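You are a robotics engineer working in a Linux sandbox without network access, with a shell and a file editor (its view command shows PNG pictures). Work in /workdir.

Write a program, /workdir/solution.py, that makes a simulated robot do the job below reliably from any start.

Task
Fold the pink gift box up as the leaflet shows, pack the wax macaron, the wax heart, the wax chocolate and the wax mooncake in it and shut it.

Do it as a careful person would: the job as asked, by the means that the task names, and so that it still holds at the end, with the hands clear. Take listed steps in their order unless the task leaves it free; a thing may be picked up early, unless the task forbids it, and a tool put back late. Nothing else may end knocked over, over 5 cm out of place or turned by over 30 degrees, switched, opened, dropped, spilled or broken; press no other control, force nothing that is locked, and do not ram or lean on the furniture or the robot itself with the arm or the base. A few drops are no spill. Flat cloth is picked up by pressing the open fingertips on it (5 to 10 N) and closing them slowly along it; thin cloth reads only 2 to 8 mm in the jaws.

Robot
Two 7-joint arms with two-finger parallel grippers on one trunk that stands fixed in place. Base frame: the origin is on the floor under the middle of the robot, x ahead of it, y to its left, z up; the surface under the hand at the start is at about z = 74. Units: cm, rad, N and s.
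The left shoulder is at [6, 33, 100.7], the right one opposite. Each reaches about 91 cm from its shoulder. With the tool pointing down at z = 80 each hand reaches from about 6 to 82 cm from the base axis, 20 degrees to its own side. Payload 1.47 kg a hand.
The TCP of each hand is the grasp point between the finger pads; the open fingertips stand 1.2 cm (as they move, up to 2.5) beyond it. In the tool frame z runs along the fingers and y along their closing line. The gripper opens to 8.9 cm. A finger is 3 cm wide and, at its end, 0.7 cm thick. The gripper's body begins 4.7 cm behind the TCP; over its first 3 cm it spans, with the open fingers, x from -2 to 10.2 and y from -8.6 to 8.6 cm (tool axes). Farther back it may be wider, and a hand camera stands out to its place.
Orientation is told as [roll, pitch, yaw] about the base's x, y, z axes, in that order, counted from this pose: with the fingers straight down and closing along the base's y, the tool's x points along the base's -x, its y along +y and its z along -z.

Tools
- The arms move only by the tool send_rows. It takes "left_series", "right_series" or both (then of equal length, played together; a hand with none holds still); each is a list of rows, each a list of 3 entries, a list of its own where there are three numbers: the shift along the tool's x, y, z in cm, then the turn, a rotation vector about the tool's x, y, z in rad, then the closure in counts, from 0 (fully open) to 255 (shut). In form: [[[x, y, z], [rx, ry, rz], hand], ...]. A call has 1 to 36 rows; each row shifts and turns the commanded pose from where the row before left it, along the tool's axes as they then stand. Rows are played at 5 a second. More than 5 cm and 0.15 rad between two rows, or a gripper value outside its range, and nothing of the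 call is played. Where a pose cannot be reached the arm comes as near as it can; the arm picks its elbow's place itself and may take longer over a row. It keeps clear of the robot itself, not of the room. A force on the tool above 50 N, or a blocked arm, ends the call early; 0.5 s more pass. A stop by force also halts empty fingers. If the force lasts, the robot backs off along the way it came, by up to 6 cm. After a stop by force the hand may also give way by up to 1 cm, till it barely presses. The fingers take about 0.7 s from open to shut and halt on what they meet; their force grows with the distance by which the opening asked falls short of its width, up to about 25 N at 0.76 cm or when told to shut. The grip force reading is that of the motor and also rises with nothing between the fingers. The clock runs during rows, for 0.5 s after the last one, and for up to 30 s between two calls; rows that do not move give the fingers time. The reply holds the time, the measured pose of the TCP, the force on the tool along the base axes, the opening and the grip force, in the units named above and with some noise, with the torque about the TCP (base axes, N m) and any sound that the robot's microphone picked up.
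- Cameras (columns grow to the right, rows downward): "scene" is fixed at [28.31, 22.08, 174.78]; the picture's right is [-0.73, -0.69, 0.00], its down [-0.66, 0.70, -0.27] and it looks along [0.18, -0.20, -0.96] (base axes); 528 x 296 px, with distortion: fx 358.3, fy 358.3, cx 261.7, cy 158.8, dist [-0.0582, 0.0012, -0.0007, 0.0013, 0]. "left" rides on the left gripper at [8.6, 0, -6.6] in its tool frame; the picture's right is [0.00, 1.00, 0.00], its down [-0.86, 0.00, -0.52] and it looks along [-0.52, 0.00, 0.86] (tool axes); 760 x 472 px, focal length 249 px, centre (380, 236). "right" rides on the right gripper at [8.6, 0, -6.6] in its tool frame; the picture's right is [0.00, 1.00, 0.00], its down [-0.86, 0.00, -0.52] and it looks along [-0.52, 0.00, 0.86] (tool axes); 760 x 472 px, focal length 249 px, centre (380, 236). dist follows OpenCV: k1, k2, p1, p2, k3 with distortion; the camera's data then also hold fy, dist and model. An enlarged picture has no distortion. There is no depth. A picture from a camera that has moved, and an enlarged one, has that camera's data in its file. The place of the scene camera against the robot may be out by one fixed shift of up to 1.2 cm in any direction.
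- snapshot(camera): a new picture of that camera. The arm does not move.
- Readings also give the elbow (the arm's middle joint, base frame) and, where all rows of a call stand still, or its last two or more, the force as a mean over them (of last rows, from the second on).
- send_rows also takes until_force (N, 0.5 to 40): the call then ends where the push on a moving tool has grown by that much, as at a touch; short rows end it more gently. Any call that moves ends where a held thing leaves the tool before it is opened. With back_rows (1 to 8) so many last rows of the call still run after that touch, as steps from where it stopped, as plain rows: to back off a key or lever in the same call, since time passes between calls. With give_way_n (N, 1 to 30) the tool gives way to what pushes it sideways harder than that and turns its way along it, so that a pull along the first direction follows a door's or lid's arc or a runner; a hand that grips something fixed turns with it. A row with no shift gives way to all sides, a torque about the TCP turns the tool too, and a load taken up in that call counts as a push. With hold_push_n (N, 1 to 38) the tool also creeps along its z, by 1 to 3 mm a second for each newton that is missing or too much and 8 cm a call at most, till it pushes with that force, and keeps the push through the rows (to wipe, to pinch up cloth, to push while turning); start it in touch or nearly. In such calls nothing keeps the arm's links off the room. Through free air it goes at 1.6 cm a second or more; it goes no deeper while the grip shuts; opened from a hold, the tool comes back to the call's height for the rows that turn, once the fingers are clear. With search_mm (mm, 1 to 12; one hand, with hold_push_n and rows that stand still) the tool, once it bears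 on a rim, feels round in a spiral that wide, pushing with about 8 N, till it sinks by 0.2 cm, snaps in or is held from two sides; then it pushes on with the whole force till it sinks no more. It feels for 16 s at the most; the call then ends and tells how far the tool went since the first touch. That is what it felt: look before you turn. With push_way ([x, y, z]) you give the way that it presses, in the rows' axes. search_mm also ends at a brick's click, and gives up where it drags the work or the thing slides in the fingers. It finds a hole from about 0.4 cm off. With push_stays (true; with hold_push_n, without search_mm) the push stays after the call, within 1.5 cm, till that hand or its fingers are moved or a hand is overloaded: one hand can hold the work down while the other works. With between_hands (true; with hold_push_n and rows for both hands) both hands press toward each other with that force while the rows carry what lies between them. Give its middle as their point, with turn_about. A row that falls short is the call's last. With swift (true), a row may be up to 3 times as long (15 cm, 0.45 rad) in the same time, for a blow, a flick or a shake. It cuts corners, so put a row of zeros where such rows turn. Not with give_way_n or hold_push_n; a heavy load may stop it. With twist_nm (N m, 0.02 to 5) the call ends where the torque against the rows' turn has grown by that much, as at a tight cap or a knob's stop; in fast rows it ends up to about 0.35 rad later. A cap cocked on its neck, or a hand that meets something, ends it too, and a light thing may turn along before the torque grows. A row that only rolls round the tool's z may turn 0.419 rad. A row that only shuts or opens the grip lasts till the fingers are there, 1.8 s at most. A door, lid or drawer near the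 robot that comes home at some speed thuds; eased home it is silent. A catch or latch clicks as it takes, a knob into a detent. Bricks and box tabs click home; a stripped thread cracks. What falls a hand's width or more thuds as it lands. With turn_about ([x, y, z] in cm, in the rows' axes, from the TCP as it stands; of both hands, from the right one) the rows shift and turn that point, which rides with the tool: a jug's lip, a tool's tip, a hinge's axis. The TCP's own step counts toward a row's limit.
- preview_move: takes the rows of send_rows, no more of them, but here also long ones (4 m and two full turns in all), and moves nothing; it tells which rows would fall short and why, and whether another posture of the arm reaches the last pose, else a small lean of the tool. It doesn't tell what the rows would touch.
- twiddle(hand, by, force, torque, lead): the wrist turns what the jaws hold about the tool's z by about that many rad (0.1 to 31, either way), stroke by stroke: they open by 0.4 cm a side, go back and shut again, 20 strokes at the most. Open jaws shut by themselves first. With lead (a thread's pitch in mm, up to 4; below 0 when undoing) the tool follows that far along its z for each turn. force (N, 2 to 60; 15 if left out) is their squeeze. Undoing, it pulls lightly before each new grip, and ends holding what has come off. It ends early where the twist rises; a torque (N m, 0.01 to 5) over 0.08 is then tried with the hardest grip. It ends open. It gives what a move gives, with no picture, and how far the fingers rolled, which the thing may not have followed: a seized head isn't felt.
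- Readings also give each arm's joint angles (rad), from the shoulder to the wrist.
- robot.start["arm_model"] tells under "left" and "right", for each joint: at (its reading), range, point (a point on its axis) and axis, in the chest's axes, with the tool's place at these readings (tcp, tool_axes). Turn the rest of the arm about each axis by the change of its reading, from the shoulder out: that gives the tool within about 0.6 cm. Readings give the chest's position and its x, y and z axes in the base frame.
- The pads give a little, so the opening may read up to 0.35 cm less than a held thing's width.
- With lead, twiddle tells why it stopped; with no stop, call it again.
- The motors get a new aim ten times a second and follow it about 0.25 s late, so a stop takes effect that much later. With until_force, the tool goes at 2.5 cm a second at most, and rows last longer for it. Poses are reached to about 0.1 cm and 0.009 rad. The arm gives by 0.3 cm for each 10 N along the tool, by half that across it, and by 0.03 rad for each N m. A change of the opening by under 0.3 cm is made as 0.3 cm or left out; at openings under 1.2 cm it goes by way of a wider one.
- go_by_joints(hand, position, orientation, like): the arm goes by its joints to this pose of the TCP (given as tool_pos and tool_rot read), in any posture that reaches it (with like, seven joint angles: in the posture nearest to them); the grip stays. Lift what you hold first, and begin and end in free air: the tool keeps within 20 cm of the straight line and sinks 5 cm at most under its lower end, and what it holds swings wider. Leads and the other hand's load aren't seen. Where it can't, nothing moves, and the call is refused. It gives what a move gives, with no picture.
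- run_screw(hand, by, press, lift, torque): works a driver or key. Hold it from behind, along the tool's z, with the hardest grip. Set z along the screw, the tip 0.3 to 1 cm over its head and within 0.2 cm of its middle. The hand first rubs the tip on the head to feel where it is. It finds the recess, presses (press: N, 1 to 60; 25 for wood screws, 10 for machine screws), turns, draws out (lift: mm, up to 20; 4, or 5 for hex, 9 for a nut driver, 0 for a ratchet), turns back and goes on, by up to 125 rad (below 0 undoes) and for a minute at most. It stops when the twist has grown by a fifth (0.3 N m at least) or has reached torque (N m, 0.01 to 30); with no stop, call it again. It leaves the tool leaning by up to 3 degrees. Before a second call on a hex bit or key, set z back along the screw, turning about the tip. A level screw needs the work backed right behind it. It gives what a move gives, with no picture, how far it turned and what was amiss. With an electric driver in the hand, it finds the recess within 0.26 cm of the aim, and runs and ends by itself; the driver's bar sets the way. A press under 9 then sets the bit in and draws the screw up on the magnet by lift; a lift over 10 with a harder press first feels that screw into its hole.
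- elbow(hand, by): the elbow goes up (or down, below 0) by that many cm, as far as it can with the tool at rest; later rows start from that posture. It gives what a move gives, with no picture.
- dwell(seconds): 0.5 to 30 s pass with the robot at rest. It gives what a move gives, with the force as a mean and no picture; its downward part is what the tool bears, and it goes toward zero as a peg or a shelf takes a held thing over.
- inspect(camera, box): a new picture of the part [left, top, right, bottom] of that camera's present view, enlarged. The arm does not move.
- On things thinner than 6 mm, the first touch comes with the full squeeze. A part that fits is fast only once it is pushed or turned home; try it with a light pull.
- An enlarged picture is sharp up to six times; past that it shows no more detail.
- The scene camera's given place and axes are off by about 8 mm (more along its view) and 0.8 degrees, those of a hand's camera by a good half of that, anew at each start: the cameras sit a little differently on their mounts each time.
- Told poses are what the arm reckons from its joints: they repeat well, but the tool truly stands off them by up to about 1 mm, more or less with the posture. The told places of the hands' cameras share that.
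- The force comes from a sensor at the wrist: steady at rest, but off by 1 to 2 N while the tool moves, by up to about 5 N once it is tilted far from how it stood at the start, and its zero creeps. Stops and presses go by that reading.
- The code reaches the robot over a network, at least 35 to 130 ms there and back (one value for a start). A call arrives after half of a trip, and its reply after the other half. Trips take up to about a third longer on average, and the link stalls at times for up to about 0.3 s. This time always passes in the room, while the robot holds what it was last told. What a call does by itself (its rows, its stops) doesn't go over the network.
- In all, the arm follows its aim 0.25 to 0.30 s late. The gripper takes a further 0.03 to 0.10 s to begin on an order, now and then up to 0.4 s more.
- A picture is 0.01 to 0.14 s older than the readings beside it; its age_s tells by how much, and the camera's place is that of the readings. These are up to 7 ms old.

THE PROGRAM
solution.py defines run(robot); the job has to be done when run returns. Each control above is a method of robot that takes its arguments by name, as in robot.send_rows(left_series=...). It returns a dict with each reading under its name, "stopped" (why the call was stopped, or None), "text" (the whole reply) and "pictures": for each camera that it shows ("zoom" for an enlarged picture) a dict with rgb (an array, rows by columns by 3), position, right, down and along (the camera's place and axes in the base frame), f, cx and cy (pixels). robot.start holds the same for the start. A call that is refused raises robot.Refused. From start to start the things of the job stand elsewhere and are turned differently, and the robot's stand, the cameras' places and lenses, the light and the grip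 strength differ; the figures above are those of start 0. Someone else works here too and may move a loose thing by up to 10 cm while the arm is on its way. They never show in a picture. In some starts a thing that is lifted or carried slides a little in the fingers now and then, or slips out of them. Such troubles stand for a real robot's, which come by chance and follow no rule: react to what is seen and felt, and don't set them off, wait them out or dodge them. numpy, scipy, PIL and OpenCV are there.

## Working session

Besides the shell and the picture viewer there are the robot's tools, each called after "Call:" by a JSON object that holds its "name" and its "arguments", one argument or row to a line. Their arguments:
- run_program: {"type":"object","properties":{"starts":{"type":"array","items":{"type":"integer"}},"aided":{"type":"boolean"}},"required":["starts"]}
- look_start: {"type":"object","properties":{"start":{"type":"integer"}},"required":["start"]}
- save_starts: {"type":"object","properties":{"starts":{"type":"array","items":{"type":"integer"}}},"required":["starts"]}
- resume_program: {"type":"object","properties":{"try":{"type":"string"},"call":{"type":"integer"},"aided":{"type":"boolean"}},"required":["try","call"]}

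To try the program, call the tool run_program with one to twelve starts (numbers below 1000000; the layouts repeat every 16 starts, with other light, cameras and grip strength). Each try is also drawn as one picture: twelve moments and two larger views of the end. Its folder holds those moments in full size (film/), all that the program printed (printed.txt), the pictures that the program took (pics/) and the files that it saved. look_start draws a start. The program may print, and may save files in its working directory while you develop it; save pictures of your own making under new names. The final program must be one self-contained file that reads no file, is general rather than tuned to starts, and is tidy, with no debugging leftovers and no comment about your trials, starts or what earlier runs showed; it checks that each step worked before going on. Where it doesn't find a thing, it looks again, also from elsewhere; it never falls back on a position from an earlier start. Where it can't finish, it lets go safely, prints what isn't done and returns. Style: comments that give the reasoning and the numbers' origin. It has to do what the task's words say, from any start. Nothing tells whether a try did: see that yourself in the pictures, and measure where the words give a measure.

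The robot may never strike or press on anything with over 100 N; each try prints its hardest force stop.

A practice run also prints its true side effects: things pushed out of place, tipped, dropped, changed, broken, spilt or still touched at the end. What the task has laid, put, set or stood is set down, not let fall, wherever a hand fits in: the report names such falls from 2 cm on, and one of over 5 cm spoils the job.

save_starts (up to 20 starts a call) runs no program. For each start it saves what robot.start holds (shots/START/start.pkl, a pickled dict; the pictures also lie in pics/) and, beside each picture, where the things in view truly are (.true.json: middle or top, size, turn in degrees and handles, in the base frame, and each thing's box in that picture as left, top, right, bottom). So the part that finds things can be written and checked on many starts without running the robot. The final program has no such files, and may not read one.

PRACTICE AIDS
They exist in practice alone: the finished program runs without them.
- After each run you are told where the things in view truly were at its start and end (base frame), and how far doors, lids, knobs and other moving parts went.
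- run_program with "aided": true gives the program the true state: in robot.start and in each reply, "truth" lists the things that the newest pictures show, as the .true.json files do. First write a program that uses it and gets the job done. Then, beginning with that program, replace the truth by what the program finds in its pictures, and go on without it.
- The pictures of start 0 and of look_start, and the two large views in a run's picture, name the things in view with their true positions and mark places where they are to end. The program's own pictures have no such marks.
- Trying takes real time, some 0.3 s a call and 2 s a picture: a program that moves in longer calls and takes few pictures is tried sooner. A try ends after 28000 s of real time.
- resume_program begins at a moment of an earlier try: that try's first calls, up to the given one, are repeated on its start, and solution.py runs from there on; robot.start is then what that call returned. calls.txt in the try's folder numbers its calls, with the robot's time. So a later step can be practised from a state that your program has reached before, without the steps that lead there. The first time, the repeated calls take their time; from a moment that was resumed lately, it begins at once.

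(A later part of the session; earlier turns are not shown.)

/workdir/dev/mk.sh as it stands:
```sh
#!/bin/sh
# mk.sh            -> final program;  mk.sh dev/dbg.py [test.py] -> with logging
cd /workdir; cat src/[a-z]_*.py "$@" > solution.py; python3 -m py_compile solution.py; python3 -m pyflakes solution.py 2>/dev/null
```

View /workdir/runs/097_start35/film.png

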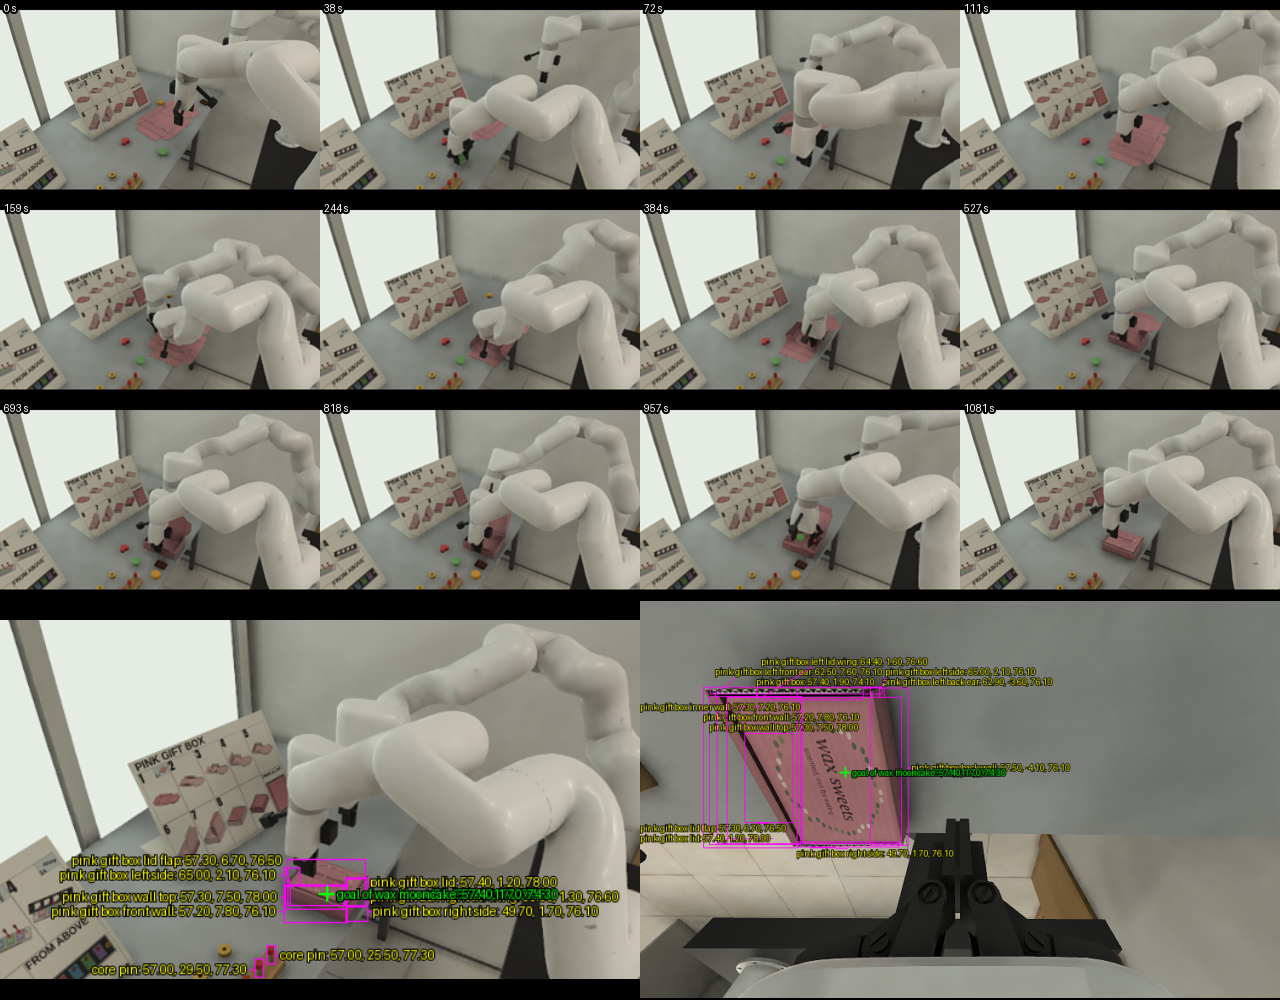

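```bash
cd /workdir; grep '^##' runs/097_start35/log.txt | cut -c1-200; grep -n "roll_front" runs/097_start35/log.txt | head -9 | cut -c1-220; cat src/b_picture.py src/d_table.py
```

```text
## places [(53.0, -4.0), (57.3, -4.0), (57.3, 1.0)]
##   ! 321 roll_front:1465<_resume:1951 stopped in row 1 (left hand): the held thing left the tool; the commanded pose is now the measured one
##   ! 331 seat_tabs:1478<roll_front:1469 stopped in row 1 (left hand): the held thing left the tool; the commanded pose is now the measured one
## look 368 stand_by:972<_resume:1951 s0.87 [57.68 -3.89  1.41] err [0.08 0.01 0.41] fw88/89 wt93/90 iw93/89
## plan 370 left heart [74.3  8.4] -> [71.6 12.4] pick 30 put 27 lean 24
## plan 392 right chocolate [ 53.5 -43.2] -> [52.8 12.4] pick -20 put 0 lean 0
## plan 415 right mooncake [ 74.2 -38.9] -> [52.  18.4] pick 35 put 33 lean 0
## look 477 stand_by:972<_resume:1951 s0.91 [57.33  0.89  0.47] err [0.03 0.09 0.47] bw45/0 lid1/1
##   ! 499 fold_wing:1610<fold_lid_edges:1646 stopped in row 3 (right hand): the held thing left the tool; the commanded pose is now the measured one
## look 537 stand_by:972<_resume:1951 s0.92 [57.68  0.94  0.63] err [ 0.08  0.04 -0.37] bw38/45 lid2/0 fw99/99 nw98/97 fla37/38
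## plan 538 left macaron [62.7 16.4] -> [60.9 -2. ] pick 93 put 90 lean 0
## plan 555 left heart [72.  12.4] -> [54.5 -2.2] pick 112 put 91 lean 0
## plan 572 left chocolate [52.7 12.3] -> [60.7  2.8] pick 89 put 90 lean 12
## plan 589 left mooncake [51.9 18.3] -> [54.5  2.4] pick 22 put 90 lean 0
##   ! 642 shut_lid:1699<_resume:1951 stopped in row 2 (right hand): the held thing left the tool; the commanded pose is now the measured one
## look 671 stand_by:972<_resume:1951 s0.77 [57.52  1.89  1.91] err [ 0.12 -0.01  0.91] bw86/87 lid93/93 fla83/84
## end calls 671 clock 1081.0 real 649
5:look 296 hold_base:1284<roll_front:1441 s0.86 [57.71 -4.18  0.36] err [0.11 0.02 0.36] 
12:303 459 roll_front:1448<_resume:1951 send | l [-11.55  -1.78   2.06] F[-0.3  0.4 -0.4] w0.00/22 | r [-0.13  2.52  1.15] F[ 1.1  0.6 19.4] w0.00/22 | ([57.7, -4.1], -180.0, 0) fw47 wt13 ns78 nbe89 nfe89 fs78 fbe89 ffe8
13:304 460 roll_front:1449<_resume:1951 send | l [-9.16 -1.92  2.09] F[-6.4  0.5 -1.8] w0.00/21 | r [-0.08  2.46  1.16] F[ 2.   0.2 19.6] w0.00/22 | ([57.6, -4.1], -179.0, 0) fw47 wt13 ns78 nbe89 nfe89 fs92 fbe89 ffe89
14:305 463 roll_front:1450<_resume:1951 send | l [-11.67  -1.75  10.02] F[0.2 0.5 0.2] w0.00/21 | r [-0.13  2.53  1.16] F[ 1.5  0.1 19.3] w0.00/22 | ([57.6, -4.1], -179.0, 0) fw47 wt13 ns78 nbe89 nfe89 fs85 fbe89 ffe89
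15:306 466 roll_front:1448<_resume:1951 send | l [11.24 -2.01  1.98] F[-0.3  0.8 -0.1] w0.00/22 | r [-0.13  2.53  1.16] F[ 1.7 -0.1 19.5] w0.00/22 | ([57.6, -4.1], -179.0, 0) fw47 wt13 ns78 nbe89 nfe89 fs85 fbe89 ffe89
16:307 467 roll_front:1449<_resume:1951 send | l [ 8.95 -1.95  2.01] F[ 7.6 -0.4  3.4] w0.00/22 | r [-0.22  2.55  1.16] F[ 0.2 -0.6 18.8] w0.00/22 | ([57.7, -4.1], -180.0, 0) fw47 wt13 ns92 nbe89 nfe89 fs85 fbe89 ffe89
17:308 470 roll_front:1450<_resume:1951 send | l [11.35 -1.98 10.  ] F[-0.1  0.1 -0.3] w0.00/22 | r [-0.13  2.53  1.16] F[ 0.4 -0.4 18.8] w0.00/22 | ([57.7, -4.1], -180.0, 0) fw47 wt13 ns88 nbe89 nfe89 fs85 fbe89 ffe89
18:309 473 roll_front:1452<_resume:1951 send | l [ -0.06 -13.97  10.99] F[ 0.   0.2 -0.4] w0.00/22 | r [-0.13  2.53  1.16] F[ 0.2 -0.6 18.9] w0.00/22 | ([57.7, -4.1], -180.0, 0) fw47 wt13 ns88 nbe89 nfe89 fs85 fbe89 ffe8
20:look 310 roll_front:1453<_resume:1951 s0.73 [57.87 -4.12  0.59] err [ 0.17 -0.02  0.59] 

# ---------------------------------------------------------------------------- pictures

class Camera:
    """What is learnt about one hand camera: its colour cast and how it sits on its mount."""

    def __init__(self):
        self.grey = None  # the table top's red, green and blue in this camera
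        self.mount = np.zeros(6)  # shift along and turn about the picture's own axes


class Picture:
    """A hand-camera picture, its colours given as log ratios against the grey table top.

    Such ratios hardly change with the light, with shadows or with the camera's colour cast.
    """

    def __init__(self, shot, camera):
        self.camera = camera
        self.told_place = np.array(shot["position"], float)
        self.told_axes = np.column_stack([shot["right"], shot["down"], shot["along"]])
        self.focal, self.centre = shot["f"], vec(shot["cx"], shot["cy"])
        rgb = cv2.GaussianBlur(np.array(shot["rgb"], np.float32), (0, 0), 0.8) + 4
        self.size = vec(rgb.shape[1], rgb.shape[0])
        if camera.grey is None:
            camera.grey = self.table_colour(rgb)
        rgb /= camera.grey
        self.red = np.log(rgb[..., 0] / rgb[..., 1])
        self.blue = np.log(rgb[..., 2] / rgb[..., 1])
        self.light = np.log(rgb[..., 1])
        self.flush = rgb[..., 0] - rgb[..., 1]  # linear in the pixels, so its edges are unbiased
        # The card reads red 0.35, blue 0.04, and up to red 0.6 in the shade of its own walls.
        self.pink = np.clip(np.minimum.reduce([
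            self.red / 0.3, (0.8 - self.red) / 0.15, (0.22 - abs(self.blue - 0.04)) / 0.1]), 0, 1)
        # The table's colour keeps within 0.01 of its mean; floor and paper are 0.1 or more off.
        self.bare = np.float32((np.hypot(self.red, self.blue) < 0.055) & (self.light > -0.9))
        self.finger = np.float32((self.light < -0.9) & (self.red < 0.17))
        self.bare[-60:], self.finger[-50:] = 0, 1  # the gripper's own grey body fills these rows

    def table_colour(self, rgb):
        """Median of the colourless pixels where the hands work, which is mostly bare table."""
        x, y = np.meshgrid(np.arange(46, 66, 0.5), np.arange(-42, 42, 0.5))
        pixels = self.project(np.column_stack([x.ravel(), y.ravel(), np.full(x.size, TABLE)]))
        pixels = pixels[self.shows(pixels)].astype(int)
        colours = rgb[pixels[:, 1], pixels[:, 0]]
        ratios = np.log(colours[:, [0, 2]] / colours[:, [1]])
        plain = (abs(ratios) < 0.22).all(1) & (colours[:, 1] > 0.5 * np.median(colours[:, 1]))
        green = np.median(colours[plain, 1])
        red, blue = np.exp(np.median(ratios[plain], 0))
        return np.float32([red, 1, blue]) * green

    @property
    def place(self):
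        return self.told_place + self.told_axes @ self.camera.mount[:3]

    @property
    def axes(self):
        return self.told_axes @ Rotation.from_rotvec(self.camera.mount[3:], True).as_matrix()

    def project(self, points):
        local = (points - self.place) @ self.axes
        return self.centre + self.focal * local[..., :2] / np.maximum(local[..., 2:], 1e-3)

    def rays(self, pixels):
        plane = (pixels - self.centre) / self.focal
        return np.column_stack([plane, np.ones(len(plane))]) @ self.axes.T

    def ground(self, pixels, height):
        """Where the pixels' rays meet the level plane at that height over the table."""
        rays = self.rays(pixels)
        reach = (TABLE + height - self.place[2]) / np.minimum(rays[:, 2:], -1e-3)
        return (self.place + rays * reach)[:, :2]

    def shows(self, pixels, margin=2):
        return ((pixels >= margin) & (pixels < self.size - 1 - margin)).all(-1)

    @staticmethod
    def read(layer, pixels):
        return map_coordinates(layer, [pixels[..., 1], pixels[..., 0]], order=1, prefilter=False)



# ---------------------------------------------------------------------------- the sweets

SIZES = {  # sides of the smallest rectangle round each, and its height; in the task's order
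    "macaron": (4.2, 4.1, 2.0), "heart": (3.9, 3.7, 1.8),
    "chocolate": (4.8, 3.2, 1.7), "mooncake": (4.1, 4.0, 1.9),
}


def wax_mask(name, picture):
    """Pixels in that sweet's colour. The limits lie half way to the table's and the card's."""
    red, blue, light = picture.red, picture.blue, picture.light
    if name == "macaron":  # green: red -0.34, blue -0.45
        return (red < -0.14) & (blue < -0.2)
    if name == "heart":  # red: red 0.93, blue 0.08
        return (red > 0.68) & (blue > -0.25)
    if name == "chocolate":  # brown: red 0.41, blue -0.26, light -1.13
        return (red > 0.22) & (blue < -0.13) & (light < -0.6)
    return (red > 0.12) & (blue < -0.45)  # yellow: red 0.30, blue -0.78


class Sweet:
    """A sweet's outline on the table, as one picture shows it."""

    def __init__(self, name, outline):
        self.name, self.outline, self.height = name, outline, SIZES[name][2]
        self.packed = False
        _, sides, angle = cv2.minAreaRect(np.float32(outline))
        moments = cv2.moments(np.float32(outline))
        self.centre = vec(moments["m10"], moments["m01"]) / moments["m00"]
        self.yaw = angle + 90 * (sides[1] > sides[0])
        self.misfit = abs(vec(max(sides), min(sides)) - SIZES[name][:2]).max()

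    def width(self, angle):
        return np.ptp(self.outline @ vec(cos(angle), sin(angle)))

    def middle(self, angle):
        """The middle of its extent along and across a direction."""
        axes = turn(Z, angle)[:2, :2]
        extent = self.outline @ axes
        return axes @ (extent.max(0) + extent.min(0)) / 2


def find_sweet(name, pictures):
    """The best sighting of a sweet, or None. Colour, size and a plain surround must agree."""
    best, least = None, np.inf
    for picture in pictures:
        mask = cv2.morphologyEx(np.uint8(wax_mask(name, picture)), cv2.MORPH_OPEN, np.ones((3, 3)))
        mask = cv2.dilate(mask, np.ones((3, 3)))  # the blurred rim belongs to the sweet too
        for contour in cv2.findContours(mask, cv2.RETR_EXTERNAL, cv2.CHAIN_APPROX_NONE)[0]:
            hull = cv2.convexHull(contour)
            if cv2.contourArea(contour) < max(120, 0.75 * cv2.contourArea(hull)):
                continue
            hull = hull[:, 0].astype(float)
            if not picture.shows(hull, 3).all():
                continue
            # The silhouette spans both the foot and the top, so the outline is what its
            # shadows on those two levels have in common.
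            foot, top = (np.float32(picture.ground(hull, share * SIZES[name][2]))
                         for share in (0.1, 0.9))
            area, outline = cv2.intersectConvexConvex(foot, top)
            if not 6 < area < 25:
                continue
            sweet = Sweet(name, outline[:, 0].astype(float))
            ring = hull.mean(0) + 1.3 * (contour[:, 0] - hull.mean(0))
            plain = picture.read(np.maximum(picture.bare, picture.pink), ring).mean()
            distance = norm(picture.place - vec(*sweet.centre, TABLE))
            doubt = sweet.misfit + distance / 25 + (1 - plain)
            if sweet.misfit < 0.75 and plain > 0.55 and distance < 55 and doubt < least:
                best, least = sweet, doubt
    return best


# ---------------------------------------------------------------------------- the table

def disc(radius):
    size = 2 * round(radius / Table.CELL) + 1
    return cv2.getStructuringElement(cv2.MORPH_ELLIPSE, (size, size))


class Table:
    """A map of the table top: its near edge, and how high the things that stand on it reach."""

    CELL, CORNER, SHAPE = 0.4, vec(16, -60), (200, 300)

    def __init__(self, pictures, box, sweets):
        self.points = self.CORNER + self.CELL * np.moveaxis(np.indices(self.SHAPE), 0, -1)
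        self.edge = self.near_edge(pictures)
        self.on_top = self.points[..., 0] > self.edge + 1
        # Space is empty wherever some picture sees bare table through it. The box and the
        # sweets are left out, since they move.
        outlines = [box.points(BLANK.panel, BLANK.point)] + [s.outline for s in sweets]
        known = cv2.dilate(np.max([self.covered(o) for o in outlines], 0), disc(1.2))
        filled = self.on_top & (known == 0)
        self.clutter = np.zeros(self.SHAPE, np.float32)
        views = [(p, cv2.erode(p.bare, np.ones((3, 3)))) for p in pictures]
        for height in np.arange(0, 26, 0.5):
            points = np.column_stack([self.points[filled], np.full(filled.sum(), TABLE + height)])
            filled[filled] = np.max([p.read(bare, p.project(points)) for p, bare in views], 0) < 0.5
            if height == 0:  # specks of grain and slivers along outlines are no things
                filled = cv2.morphologyEx(np.uint8(filled), cv2.MORPH_OPEN, disc(0.8)) > 0
            self.clutter += 0.5 * filled

    @staticmethod
    def near_edge(pictures):
        """The x at which the warm-coloured floor gives way to the grey top."""
        xs = np.arange(20, 60, 0.25)
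        points = np.stack(np.meshgrid(xs, np.arange(-40, 40, 0.5), TABLE, indexing="ij"), -1)
        steps = 0
        for picture in pictures:
            pixels = picture.project(points[:, :, 0])
            warmth = picture.read(picture.red - picture.blue, pixels)
            hidden = picture.read(picture.pink + picture.finger, pixels) >= 0.5
            clear = picture.shows(pixels) & ~hidden
            step = np.clip(warmth[:-4] - warmth[4:], -0.05, 0.05) * clear[:-4]
            steps = steps + (step * picture.read(picture.bare, pixels[4:])).sum(1)
        return xs[2:-2][np.argmax(steps)]

    def cells(self, points):
        cells = np.round((points[..., :2] - self.CORNER) / self.CELL).astype(np.int32)
        return np.clip(cells, 0, np.array(self.SHAPE, np.int32) - 1)

    def read(self, layer, points):
        return layer[tuple(np.moveaxis(self.cells(points), -1, 0))]

    def covered(self, points):
        """Mask of the cells inside the convex hull of the points."""
        hull = cv2.convexHull(np.ascontiguousarray(self.cells(points)[:, ::-1]))
        return cv2.fillConvexPoly(np.zeros(self.SHAPE, np.uint8), hull, 1)

    def heights(self, box, sweets):
        """How high things reach in each cell, with the box and these sweets put in."""
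        heights = self.clutter.copy()
        for sweet in sweets:
            top = np.float32(sweet.height + 0.3)
            heights = np.maximum(heights, top * self.covered(sweet.outline))
        flat = np.mgrid[-12:12:0.25, -15:24:0.25].reshape(2, -1).T
        flat = flat[BLANK.panel_at(flat) >= 0]
        card = box.points(BLANK.panel_at(flat), flat)
        np.maximum.at(heights, tuple(self.cells(card).T), card[:, 2] + HALF - TABLE)
        return heights
```

```bash
cd /workdir; sh dev/mk.sh dev/dbg.py
```

```text
(no output)
```

Call:
{"name": "run_program", "arguments": {
  "starts": [48,49,50,51,52,53,54,55,56,58,59,60],
  "aided": true
}}

```text
start 48: the program ran to its end; ended at 958 s after 566 calls; force stops 0; side effects: none; picture: runs/098_start48/film.png
truly, at the start (base frame, cm): pink gift box middle [49.5, -2.1, 74.1], turned -167.0 degrees; wax macaron middle [52.2, 24.8, 75.0], turned -151.0 degrees; pink gift box inside top [49.5, -2.2, 74.3], turned -167.0 degrees; wax heart middle [64.6, 36.2, 74.9], turned 125.0 degrees; wax chocolate middle [62.0, -28.6, 74.8], turned 67.0 degrees; wax mooncake middle [43.3, -27.6, 74.9], turned -128.0 degrees; pink gift box right lid wing middle [44.7, -19.1, 74.1], turned to 0.0 degrees (shut 90.0, open 0.0); pink gift box right back ear middle [42.0, -11.9, 74.1], turned to 0.0 degrees (shut 90.0, open 0.0); pink gift box lid middle [53.0, -16.9, 74.1], turned to -0.0 degrees (shut 90.0, open 0.0); pink gift box back wall middle [51.3, -9.7, 74.1], turned to -0.0 degrees (shut 90.0, open 0.0); pink gift box lid flap middle [54.6, -23.6, 74.1], turned to 0.0 degrees (shut 90.0, open 0.0); pink gift box right side middle [40.1, -4.3, 74.1], turned to 0.0 degrees (shut 90.0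, open 0.0); pink gift box left lid wing middle [61.5, -15.1, 74.1], turned to 0.0 degrees (shut 90.0, open 0.0); core pin middle [47.0, 35.5, 77.3], turned -90.0 degrees; pink gift box inner wall middle [46.6, 10.0, 74.1], turned to 0.0 degrees (shut 90.0, open 0.0); pink gift box left back ear middle [60.6, -7.4, 74.1], turned to 0.0 degrees (shut 90.0, open 0.0)
truly, at the end (base frame, cm): pink gift box middle [47.5, 1.4, 74.1], turned -176.0 degrees; pink gift box inside top [47.5, 1.2, 74.3], turned -176.0 degrees; core pin middle [47.0, 35.5, 77.3], turned -90.0 degrees; pin block middle [47.0, 41.5, 75.0], turned -90.0 degrees; pink gift box wall top middle [47.1, 7.0, 78.0], turned to 92.2 degrees (shut 90.0, open 0.0); pink gift box front wall middle [47.0, 7.3, 76.1], turned to 89.3 degrees (shut 90.0, open 0.0); pink gift box inner wall middle [47.1, 6.6, 76.1], turned to 88.5 degrees (shut 90.0, open 0.0); pink gift box lid flap middle [47.1, 6.2, 76.5], turned to 84.2 degrees (shut 90.0, open 0.0); pink gift box back wall middle [47.9, -4.6, 76.1], turned to 86.8 degrees (shut 90.0, open 0.0); pink gift box lid middle [47.5, 0.7, 78.0], turned to 93.3 degrees (shut 90.0, open 0.0); pink gift box left back ear middle [53.3, -3.8, 76.1], turned to 89.2 degrees (shut 90.0, open 0.0); pink gift box right side middle [39.8, 0.8, 76.1], turned to 89.3 degrees (shut 90.0, open 0.0); pink gift box left lid wing middle [54.5, 1.4, 76.6], turned to 97.8 degrees (shut 90.0, open 0.0); pink gift box left side middle [55.1, 2.0, 76.1], turned to 89.3 degrees (shut 90.0, open 0.0)
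truly, parts that move: pink gift box right lid wing turns from 90 (shut) to 0 (open) degrees: 0 at the start, -0.2 to 160.3 on the way, 95.5 at the end; pink gift box right back ear turns from 90 (shut) to 0 (open) degrees: 0 at the start, -27.9 to 151 on the way, 89.2 at the end; pink gift box lid turns from 90 (shut) to 0 (open) degrees: -0 at the start, -2.6 to 93.3 on the way, 93.3 at the end; pink gift box back wall turns from 90 (shut) to 0 (open) degrees: -0 at the start, -0.2 to 90.7 on the way, 86.8 at the end; pink gift box lid flap turns from 90 (shut) to 0 (open) degrees: 0 at the start, -8.8 to 105.9 on the way, 84.2 at the end; pink gift box right side turns from 90 (shut) to 0 (open) degrees: 0 at the start, 0 to 146.1 on the way, 89.3 at the end; pink gift box left lid wing turns from 90 (shut) to 0 (open) degrees: 0 at the start, -0.6 to 164.2 on the way, 97.8 at the end; pink gift box inner wall turns from 90 (shut) to 0 (open) degrees: 0 at the start, 0 to 109.1 on the way, 88.5 at the end
566 end calls 566 clock 958.4 real 879

start 49: the program ran to its end; ended at 917 s after 543 calls; force stops 0; side effects: none; picture: runs/098_start49/film.png
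truly, at the start (base frame, cm): pink gift box middle [43.9, -6.8, 74.1], turned 168.0 degrees; wax macaron middle [34.3, 20.4, 75.0], turned -105.0 degrees; pink gift box inside top [43.8, -7.0, 74.3], turned 168.0 degrees; wax heart middle [46.1, 23.7, 74.9], turned 133.0 degrees; wax chocolate middle [40.8, -44.1, 74.8], turned 107.0 degrees; wax mooncake middle [67.7, -29.0, 74.9], turned -156.0 degrees; pink gift box left lid wing middle [49.0, -23.7, 74.1], turned to 0.0 degrees (shut 90.0, open 0.0); pink gift box left back ear middle [51.6, -16.5, 74.1], turned to 0.0 degrees (shut 90.0, open 0.0); pink gift box lid middle [40.6, -21.7, 74.1], turned to -0.0 degrees (shut 90.0, open 0.0); pink gift box lid flap middle [39.1, -28.4, 74.1], turned to 0.0 degrees (shut 90.0, open 0.0); pink gift box back wall middle [42.2, -14.5, 74.1], turned to -0.0 degrees (shut 90.0, open 0.0); pink gift box left side middle [53.3, -8.8, 74.1], turned to 0.0 degrees (shut 90.0, open 0.0); pink gift box right lid wing middle [32.1, -20.1, 74.1], turned to 0.0 degrees (shut 90.0, open 0.0); pink gift box right back ear middle [32.8, -12.3, 74.1], turned to 0.0 degrees (shut 90.0, open 0.0); pink gift box right front ear middle [36.2, 3.1, 74.1], turned to -0.0 degrees (shut 90.0, open 0.0); pink gift box left front ear middle [55.0, -1.0, 74.1], turned to -0.0 degrees (shut 90.0, open 0.0)
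truly, at the end (base frame, cm): pink gift box middle [45.9, 0.5, 74.1], turned -178.0 degrees; pink gift box inside top [45.9, 0.3, 74.3], turned -178.0 degrees; core pin middle [37.0, 30.5, 77.3], turned -90.0 degrees; core pin middle [37.0, 34.5, 77.3], turned -90.0 degrees; core pin middle [37.0, 38.5, 77.3], turned -90.0 degrees; brass thumb nut middle [47.0, 32.5, 74.8], turned -90.0 degrees; core pin middle [37.0, 42.5, 77.3], turned -90.0 degrees; pin block middle [37.0, 36.5, 75.0], turned -90.0 degrees; brass thumb nut middle [47.0, 40.0, 74.8], turned -90.0 degrees; pink gift box wall top middle [45.7, 6.1, 78.0], turned to 91.9 degrees (shut 90.0, open 0.0); pink gift box front wall middle [45.7, 6.4, 76.1], turned to 89.3 degrees (shut 90.0, open 0.0); pink gift box inner wall middle [45.7, 5.7, 76.1], turned to 88.8 degrees (shut 90.0, open 0.0); pink gift box lid flap middle [45.7, 5.3, 76.5], turned to 84.3 degrees (shut 90.0, open 0.0); pink gift box back wall middle [46.1, -5.5, 76.1], turned to 86.8 degrees (shut 90.0, open 0.0); pink gift box left front ear middle [50.9, 6.3, 76.1], turned to 89.5 degrees (shut 90.0, open 0.0); pink gift box left back ear middle [51.6, -4.9, 76.1], turned to 89.2 degrees (shut 90.0, open 0.0)
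truly, parts that move: pink gift box left lid wing turns from 90 (shut) to 0 (open) degrees: 0 at the start, -0.4 to 164.2 on the way, 97.7 at the end; pink gift box left back ear turns from 90 (shut) to 0 (open) degrees: 0 at the start, -20.6 to 151.3 on the way, 89.2 at the end; pink gift box lid turns from 90 (shut) to 0 (open) degrees: -0 at the start, -2.3 to 93.3 on the way, 93.2 at the end; pink gift box lid flap turns from 90 (shut) to 0 (open) degrees: 0 at the start, -8.8 to 104.8 on the way, 84.3 at the end; pink gift box back wall turns from 90 (shut) to 0 (open) degrees: -0 at the start, -0 to 90.7 on the way, 86.8 at the end; pink gift box left side turns from 90 (shut) to 0 (open) degrees: 0 at the start, 0 to 143.2 on the way, 89.3 at the end; pink gift box right lid wing turns from 90 (shut) to 0 (open) degrees: 0 at the start, -0.3 to 163.2 on the way, 97.1 at the end; pink gift box right back ear turns from 90 (shut) to 0 (open) degrees: 0 at the start, -30.3 to 153.6 on the way, 89.2 at the end
543 end calls 543 clock 917.1 real 829

start 50: the program ran to its end; ended at 984 s after 561 calls; force stops 0; side effects: none; picture: runs/098_start50/film.png
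truly, at the start (base frame, cm): pink gift box middle [48.9, -6.1, 74.1], turned 177.0 degrees; wax macaron middle [53.3, 21.7, 75.0], turned -23.0 degrees; pink gift box inside top [48.9, -6.3, 74.3], turned 177.0 degrees; wax heart middle [69.8, 13.6, 74.9], turned -86.0 degrees; wax chocolate middle [51.3, -37.0, 74.8], turned 177.0 degrees; wax mooncake middle [69.5, -30.0, 74.9], turned -21.0 degrees; pink gift box lid flap middle [47.7, -28.2, 74.1], turned to 0.0 degrees (shut 90.0, open 0.0); pink gift box lid middle [48.1, -21.3, 74.1], turned to -0.0 degrees (shut 90.0, open 0.0); pink gift box right lid wing middle [39.5, -21.1, 74.1], turned to 0.0 degrees (shut 90.0, open 0.0); pink gift box left lid wing middle [56.7, -22.0, 74.1], turned to 0.0 degrees (shut 90.0, open 0.0); pink gift box inner wall middle [49.5, 6.3, 74.1], turned to 0.0 degrees (shut 90.0, open 0.0); pink gift box wall top middle [49.4, 4.0, 74.1], turned to -0.0 degrees (shut 90.0, open 0.0); pink gift box back wall middle [48.5, -14.0, 74.1], turned to -0.0 degrees (shut 90.0, open 0.0); pink gift box front wall middle [49.3, 1.8, 74.1], turned to -0.0 degrees (shut 90.0, open 0.0); pink gift box right back ear middle [38.9, -13.4, 74.1], turned to 0.0 degrees (shut 90.0, open 0.0); pink gift box left front ear middle [58.8, 1.4, 74.1], turned to -0.0 degrees (shut 90.0, open 0.0)
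truly, at the end (base frame, cm): pink gift box middle [51.0, 0.6, 74.1], turned -177.0 degrees; pink gift box inside top [51.0, 0.4, 74.3], turned -177.0 degrees; core pin middle [47.0, 30.5, 77.3], turned -90.0 degrees; core pin middle [47.0, 34.5, 77.3], turned -90.0 degrees; core pin middle [47.0, 38.5, 77.3], turned -90.0 degrees; pin block middle [47.0, 36.5, 75.0], turned -90.0 degrees; brass thumb nut middle [57.0, 32.5, 74.8], turned -90.0 degrees; brass thumb nut middle [57.0, 40.0, 74.8], turned -90.0 degrees; pink gift box wall top middle [50.6, 6.2, 78.0], turned to 91.8 degrees (shut 90.0, open 0.0); pink gift box front wall middle [50.6, 6.5, 76.1], turned to 89.3 degrees (shut 90.0, open 0.0); pink gift box inner wall middle [50.6, 5.9, 76.1], turned to 88.8 degrees (shut 90.0, open 0.0); pink gift box lid flap middle [50.7, 5.4, 76.4], turned to 83.6 degrees (shut 90.0, open 0.0); pink gift box back wall middle [51.3, -5.4, 76.1], turned to 86.8 degrees (shut 90.0, open 0.0); pink gift box left front ear middle [55.9, 6.5, 76.1], turned to 89.5 degrees (shut 90.0, open 0.0); pink gift box left back ear middle [56.7, -4.7, 76.1], turned to 89.2 degrees (shut 90.0, open 0.0); pink gift box right side middle [43.3, 0.1, 76.1], turned to 89.3 degrees (shut 90.0, open 0.0)
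truly, parts that move: pink gift box lid flap turns from 90 (shut) to 0 (open) degrees: 0 at the start, -8.6 to 107 on the way, 83.6 at the end; pink gift box lid turns from 90 (shut) to 0 (open) degrees: -0 at the start, -2.9 to 94 on the way, 93.9 at the end; pink gift box right lid wing turns from 90 (shut) to 0 (open) degrees: 0 at the start, 0 to 162.8 on the way, 96.7 at the end; pink gift box left lid wing turns from 90 (shut) to 0 (open) degrees: 0 at the start, -0.5 to 160.4 on the way, 95.2 at the end; pink gift box inner wall turns from 90 (shut) to 0 (open) degrees: 0 at the start, -0.1 to 109.6 on the way, 88.8 at the end; pink gift box wall top turns from 90 (shut) to 0 (open) degrees: -0 at the start, -0.1 to 98.4 on the way, 91.8 at the end; pink gift box back wall turns from 90 (shut) to 0 (open) degrees: -0 at the start, -0 to 90.7 on the way, 86.8 at the end; pink gift box front wall turns from 90 (shut) to 0 (open) degrees: -0 at the start, -0.1 to 90.7 on the way, 89.3 at the end
561 end calls 561 clock 984.0 real 915

start 51: the program ran to its end; ended at 1130 s after 678 calls; force stops 0; side effects: none; picture: runs/098_start51/film.png
truly, at the start (base frame, cm): pink gift box middle [65.9, -15.4, 74.1], turned 168.0 degrees; wax macaron middle [55.5, 5.7, 75.0], turned -136.0 degrees; pink gift box inside top [65.9, -15.5, 74.3], turned 168.0 degrees; wax heart middle [74.5, 8.1, 74.9], turned 71.0 degrees; wax chocolate middle [53.3, -42.9, 74.8], turned 159.0 degrees; wax mooncake middle [75.4, -29.4, 74.9], turned -165.0 degrees; pink gift box right lid wing middle [54.3, -28.8, 74.1], turned to 0.0 degrees (shut 90.0, open 0.0); pink gift box right front ear middle [58.2, -5.6, 74.1], turned to -0.0 degrees (shut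 90.0, open 0.0); core pin middle [57.0, 25.5, 77.3], turned -90.0 degrees; pink gift box right back ear middle [54.9, -21.1, 74.1], turned to 0.0 degrees (shut 90.0, open 0.0); pink gift box right side middle [56.5, -13.4, 74.1], turned to 0.0 degrees (shut 90.0, open 0.0); core pin middle [57.0, 29.5, 77.3], turned -90.0 degrees; pink gift box lid flap middle [61.4, -37.0, 74.1], turned to 0.0 degrees (shut 90.0, open 0.0); pink gift box lid middle [62.8, -30.3, 74.1], turned to -0.0 degrees (shut 90.0, open 0.0); core pin middle [57.0, 33.5, 77.3], turned -90.0 degrees; pink gift box inner wall middle [68.5, -3.2, 74.1], turned to 0.0 degrees (shut 90.0, open 0.0)
truly, at the end (base frame, cm): pink gift box middle [56.7, 1.9, 74.1], turned 180.0 degrees; pink gift box inside top [56.7, 1.7, 74.3], turned 180.0 degrees; core pin middle [57.0, 29.5, 77.3], turned -90.0 degrees; core pin middle [57.0, 33.5, 77.3], turned -90.0 degrees; core pin middle [57.0, 25.5, 77.3], turned -90.0 degrees; core pin middle [57.0, 37.5, 77.3], turned -90.0 degrees; pin block middle [57.0, 31.5, 75.0], turned -90.0 degrees; pink gift box right front ear middle [51.5, 7.5, 76.1], turned to 89.5 degrees (shut 90.0, open 0.0); pink gift box wall top middle [56.7, 7.5, 78.1], turned to 90.5 degrees (shut 90.0, open 0.0); brass thumb nut middle [67.0, 27.5, 74.8], turned -90.0 degrees; brass thumb nut middle [67.0, 35.0, 74.8], turned -90.0 degrees; pink gift box front wall middle [56.7, 7.8, 76.1], turned to 89.3 degrees (shut 90.0, open 0.0); pink gift box lid flap middle [56.7, 6.7, 76.6], turned to 84.7 degrees (shut 90.0, open 0.0); pink gift box inner wall middle [56.7, 7.2, 76.1], turned to 90.2 degrees (shut 90.0, open 0.0); pink gift box right side middle [49.0, 1.9, 76.1], turned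 to 89.0 degrees (shut 90.0, open 0.0); pink gift box right lid wing middle [49.7, 1.5, 76.7], turned to 97.8 degrees (shut 90.0, open 0.0)
truly, parts that move: pink gift box right lid wing turns from 90 (shut) to 0 (open) degrees: 0 at the start, 0 to 164.5 on the way, 97.8 at the end; pink gift box right front ear turns from 90 (shut) to 0 (open) degrees: -0 at the start, -27.1 to 153.6 on the way, 89.5 at the end; pink gift box right back ear turns from 90 (shut) to 0 (open) degrees: 0 at the start, -27.1 to 154.4 on the way, 89.2 at the end; pink gift box right side turns from 90 (shut) to 0 (open) degrees: 0 at the start, -0.3 to 145.5 on the way, 89 at the end; pink gift box lid flap turns from 90 (shut) to 0 (open) degrees: 0 at the start, -1.2 to 105.7 on the way, 84.7 at the end; pink gift box lid turns from 90 (shut) to 0 (open) degrees: -0 at the start, -2.3 to 92.8 on the way, 92.8 at the end; pink gift box inner wall turns from 90 (shut) to 0 (open) degrees: 0 at the start, 0 to 108.5 on the way, 90.2 at the end; pink gift box back wall turns from 90 (shut) to 0 (open) degrees: -0 at the start, -0.1 to 90.7 on the way, 86.7 at the end
678 end calls 678 clock 1130.2 real 986

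start 52: the program ran to its end; ended at 995 s after 593 calls; force stops 0; side effects: none; picture: runs/098_start52/film.png
truly, at the start (base frame, cm): pink gift box middle [59.9, -5.9, 74.1], turned 150.0 degrees; wax macaron middle [58.1, 17.1, 75.0], turned -20.0 degrees; pink gift box inside top [59.9, -6.1, 74.3], turned 150.0 degrees; wax heart middle [75.4, 27.1, 74.9], turned -45.0 degrees; wax chocolate middle [66.9, -28.0, 74.8], turned 38.0 degrees; wax mooncake middle [48.8, -35.3, 74.9], turned -70.0 degrees; pink gift box lid flap middle [48.9, -25.1, 74.1], turned to 0.0 degrees (shut 90.0, open 0.0); pink gift box lid middle [52.3, -19.1, 74.1], turned to -0.0 degrees (shut 90.0, open 0.0); pink gift box right lid wing middle [44.8, -15.1, 74.1], turned to 0.0 degrees (shut 90.0, open 0.0); pink gift box left lid wing middle [59.7, -23.6, 74.1], turned to 0.0 degrees (shut 90.0, open 0.0); pink gift box back wall middle [56.0, -12.8, 74.1], turned to -0.0 degrees (shut 90.0, open 0.0); pink gift box right back ear middle [47.7, -7.9, 74.1], turned to 0.0 degrees (shut 90.0, open 0.0); pink gift box left back ear middle [64.3, -17.5, 74.1], turned to 0.0 degrees (shut 90.0, open 0.0); pink gift box right side middle [51.6, -1.1, 74.1], turned to 0.0 degrees (shut 90.0, open 0.0); pink gift box left side middle [68.3, -10.7, 74.1], turned to 0.0 degrees (shut 90.0, open 0.0); pink gift box right front ear middle [55.6, 5.8, 74.1], turned to -0.0 degrees (shut 90.0, open 0.0)
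truly, at the end (base frame, cm): pink gift box middle [51.9, 1.9, 74.1], turned 180.0 degrees; pink gift box inside top [51.9, 1.7, 74.3], turned 180.0 degrees; core pin middle [52.0, 35.5, 77.3], turned -90.0 degrees; core pin middle [52.0, 39.5, 77.3], turned -90.0 degrees; pin block middle [52.0, 41.5, 75.0], turned -90.0 degrees; brass thumb nut middle [62.0, 37.5, 74.8], turned -90.0 degrees; pink gift box wall top middle [51.9, 7.5, 78.0], turned to 91.7 degrees (shut 90.0, open 0.0); pink gift box front wall middle [51.9, 7.9, 76.1], turned to 89.3 degrees (shut 90.0, open 0.0); pink gift box inner wall middle [51.9, 7.2, 76.1], turned to 88.9 degrees (shut 90.0, open 0.0); pink gift box lid flap middle [51.9, 6.7, 76.5], turned to 84.2 degrees (shut 90.0, open 0.0); brass thumb nut middle [62.0, 45.0, 74.8], turned -90.0 degrees; pink gift box left front ear middle [57.1, 7.5, 76.1], turned to 89.5 degrees (shut 90.0, open 0.0); pink gift box back wall middle [51.8, -4.1, 76.1], turned to 86.8 degrees (shut 90.0, open 0.0); pink gift box right side middle [44.2, 2.0, 76.1], turned to 89.2 degrees (shut 90.0, open 0.0); pink gift box lid middle [51.9, 1.2, 78.0], turned to 93.3 degrees (shut 90.0, open 0.0); pink gift box left back ear middle [57.3, -3.7, 76.1], turned to 89.2 degrees (shut 90.0, open 0.0)
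truly, parts that move: pink gift box lid flap turns from 90 (shut) to 0 (open) degrees: 0 at the start, -7.6 to 106.2 on the way, 84.2 at the end; pink gift box lid turns from 90 (shut) to 0 (open) degrees: -0 at the start, -4 to 93.3 on the way, 93.3 at the end; pink gift box right lid wing turns from 90 (shut) to 0 (open) degrees: 0 at the start, -0.2 to 164.2 on the way, 97.9 at the end; pink gift box left lid wing turns from 90 (shut) to 0 (open) degrees: 0 at the start, -0.1 to 162.2 on the way, 96.8 at the end; pink gift box back wall turns from 90 (shut) to 0 (open) degrees: -0 at the start, -0 to 90.7 on the way, 86.8 at the end; pink gift box right back ear turns from 90 (shut) to 0 (open) degrees: 0 at the start, -18.9 to 153.1 on the way, 89.2 at the end; pink gift box left back ear turns from 90 (shut) to 0 (open) degrees: 0 at the start, -21.3 to 151.1 on the way, 89.2 at the end; pink gift box right side turns from 90 (shut) to 0 (open) degrees: 0 at the start, 0 to 142.5 on the way, 89.2 at the end
593 end calls 593 clock 994.5 real 924

start 53: the program ran to its end; ended at 1035 s after 626 calls; force stops 0; side effects: none; picture: runs/098_start53/film.png
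truly, at the start (base frame, cm): pink gift box middle [52.0, 1.0, 74.1], turned -149.0 degrees; wax macaron middle [66.8, 24.0, 75.0], turned -140.0 degrees; pink gift box inside top [52.0, 0.8, 74.3], turned -149.0 degrees; wax heart middle [44.8, 20.3, 74.9], turned -102.0 degrees; wax chocolate middle [65.7, -26.1, 74.8], turned 46.0 degrees; wax mooncake middle [54.2, -24.4, 74.9], turned 90.0 degrees; core pin middle [47.0, 30.5, 77.3], turned -90.0 degrees; core pin middle [47.0, 34.5, 77.3], turned -90.0 degrees; brass thumb nut middle [57.0, 32.5, 74.8], turned -90.0 degrees; pink gift box left front ear middle [56.0, 12.8, 74.1], turned to -0.0 degrees (shut 90.0, open 0.0); core pin middle [47.0, 38.5, 77.3], turned -90.0 degrees; pin block middle [47.0, 36.5, 75.0], turned -90.0 degrees; brass thumb nut middle [57.0, 40.0, 74.8], turned -90.0 degrees; pink gift box inner wall middle [45.5, 11.6, 74.1], turned to 0.0 degrees (shut 90.0, open 0.0); core pin middle [47.0, 42.5, 77.3], turned -90.0 degrees; pink gift box wall top middle [46.7, 9.7, 74.1], turned to -0.0 degrees (shut 90.0, open 0.0)
truly, at the end (base frame, cm): pink gift box middle [46.8, 2.3, 74.1], turned -179.0 degrees; pink gift box inside top [46.8, 2.1, 74.3], turned -179.0 degrees; core pin middle [47.0, 30.5, 77.3], turned -90.0 degrees; core pin middle [47.0, 34.5, 77.3], turned -90.0 degrees; core pin middle [47.0, 38.5, 77.3], turned -90.0 degrees; pin block middle [47.0, 36.5, 75.0], turned -90.0 degrees; brass thumb nut middle [57.0, 32.5, 74.8], turned -90.0 degrees; brass thumb nut middle [57.0, 40.0, 74.8], turned -90.0 degrees; pink gift box wall top middle [46.7, 7.9, 78.0], turned to 90.9 degrees (shut 90.0, open 0.0); pink gift box front wall middle [46.7, 8.2, 76.1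], turned to 89.3 degrees (shut 90.0, open 0.0); pink gift box lid flap middle [46.7, 7.1, 76.6], turned to 84.4 degrees (shut 90.0, open 0.0); pink gift box inner wall middle [46.7, 7.6, 76.1], turned to 89.8 degrees (shut 90.0, open 0.0); pink gift box left front ear middle [52.0, 7.9, 76.1], turned to 89.5 degrees (shut 90.0, open 0.0); pink gift box back wall middle [46.9, -3.7, 76.1], turned to 86.8 degrees (shut 90.0, open 0.0); pink gift box lid middle [46.8, 1.6, 78.1], turned to 93.1 degrees (shut 90.0, open 0.0); pink gift box right lid wing middle [39.8, 1.7, 76.7], turned to 97.7 degrees (shut 90.0, open 0.0)
truly, parts that move: pink gift box left front ear turns from 90 (shut) to 0 (open) degrees: -0 at the start, -21.7 to 152.1 on the way, 89.5 at the end; pink gift box inner wall turns from 90 (shut) to 0 (open) degrees: 0 at the start, 0 to 106.7 on the way, 89.8 at the end; pink gift box wall top turns from 90 (shut) to 0 (open) degrees: -0 at the start, -0.1 to 98.5 on the way, 90.9 at the end; pink gift box front wall turns from 90 (shut) to 0 (open) degrees: -0 at the start, -0.1 to 90.8 on the way, 89.3 at the end; pink gift box right front ear turns from 90 (shut) to 0 (open) degrees: -0 at the start, -25.2 to 153.8 on the way, 89.5 at the end; pink gift box right lid wing turns from 90 (shut) to 0 (open) degrees: 0 at the start, -0.3 to 163.8 on the way, 97.7 at the end; pink gift box right back ear turns from 90 (shut) to 0 (open) degrees: 0 at the start, -25.1 to 151.3 on the way, 89.2 at the end; pink gift box right side turns from 90 (shut) to 0 (open) degrees: 0 at the start, -1.8 to 144.8 on the way, 89.1 at the end
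477 Trying again, since the heart's place is not as it was
626 end calls 626 clock 1035.1 real 925

start 54: the program ran to its end; ended at 941 s after 559 calls; force stops 0; side effects: none; picture: runs/098_start54/film.png
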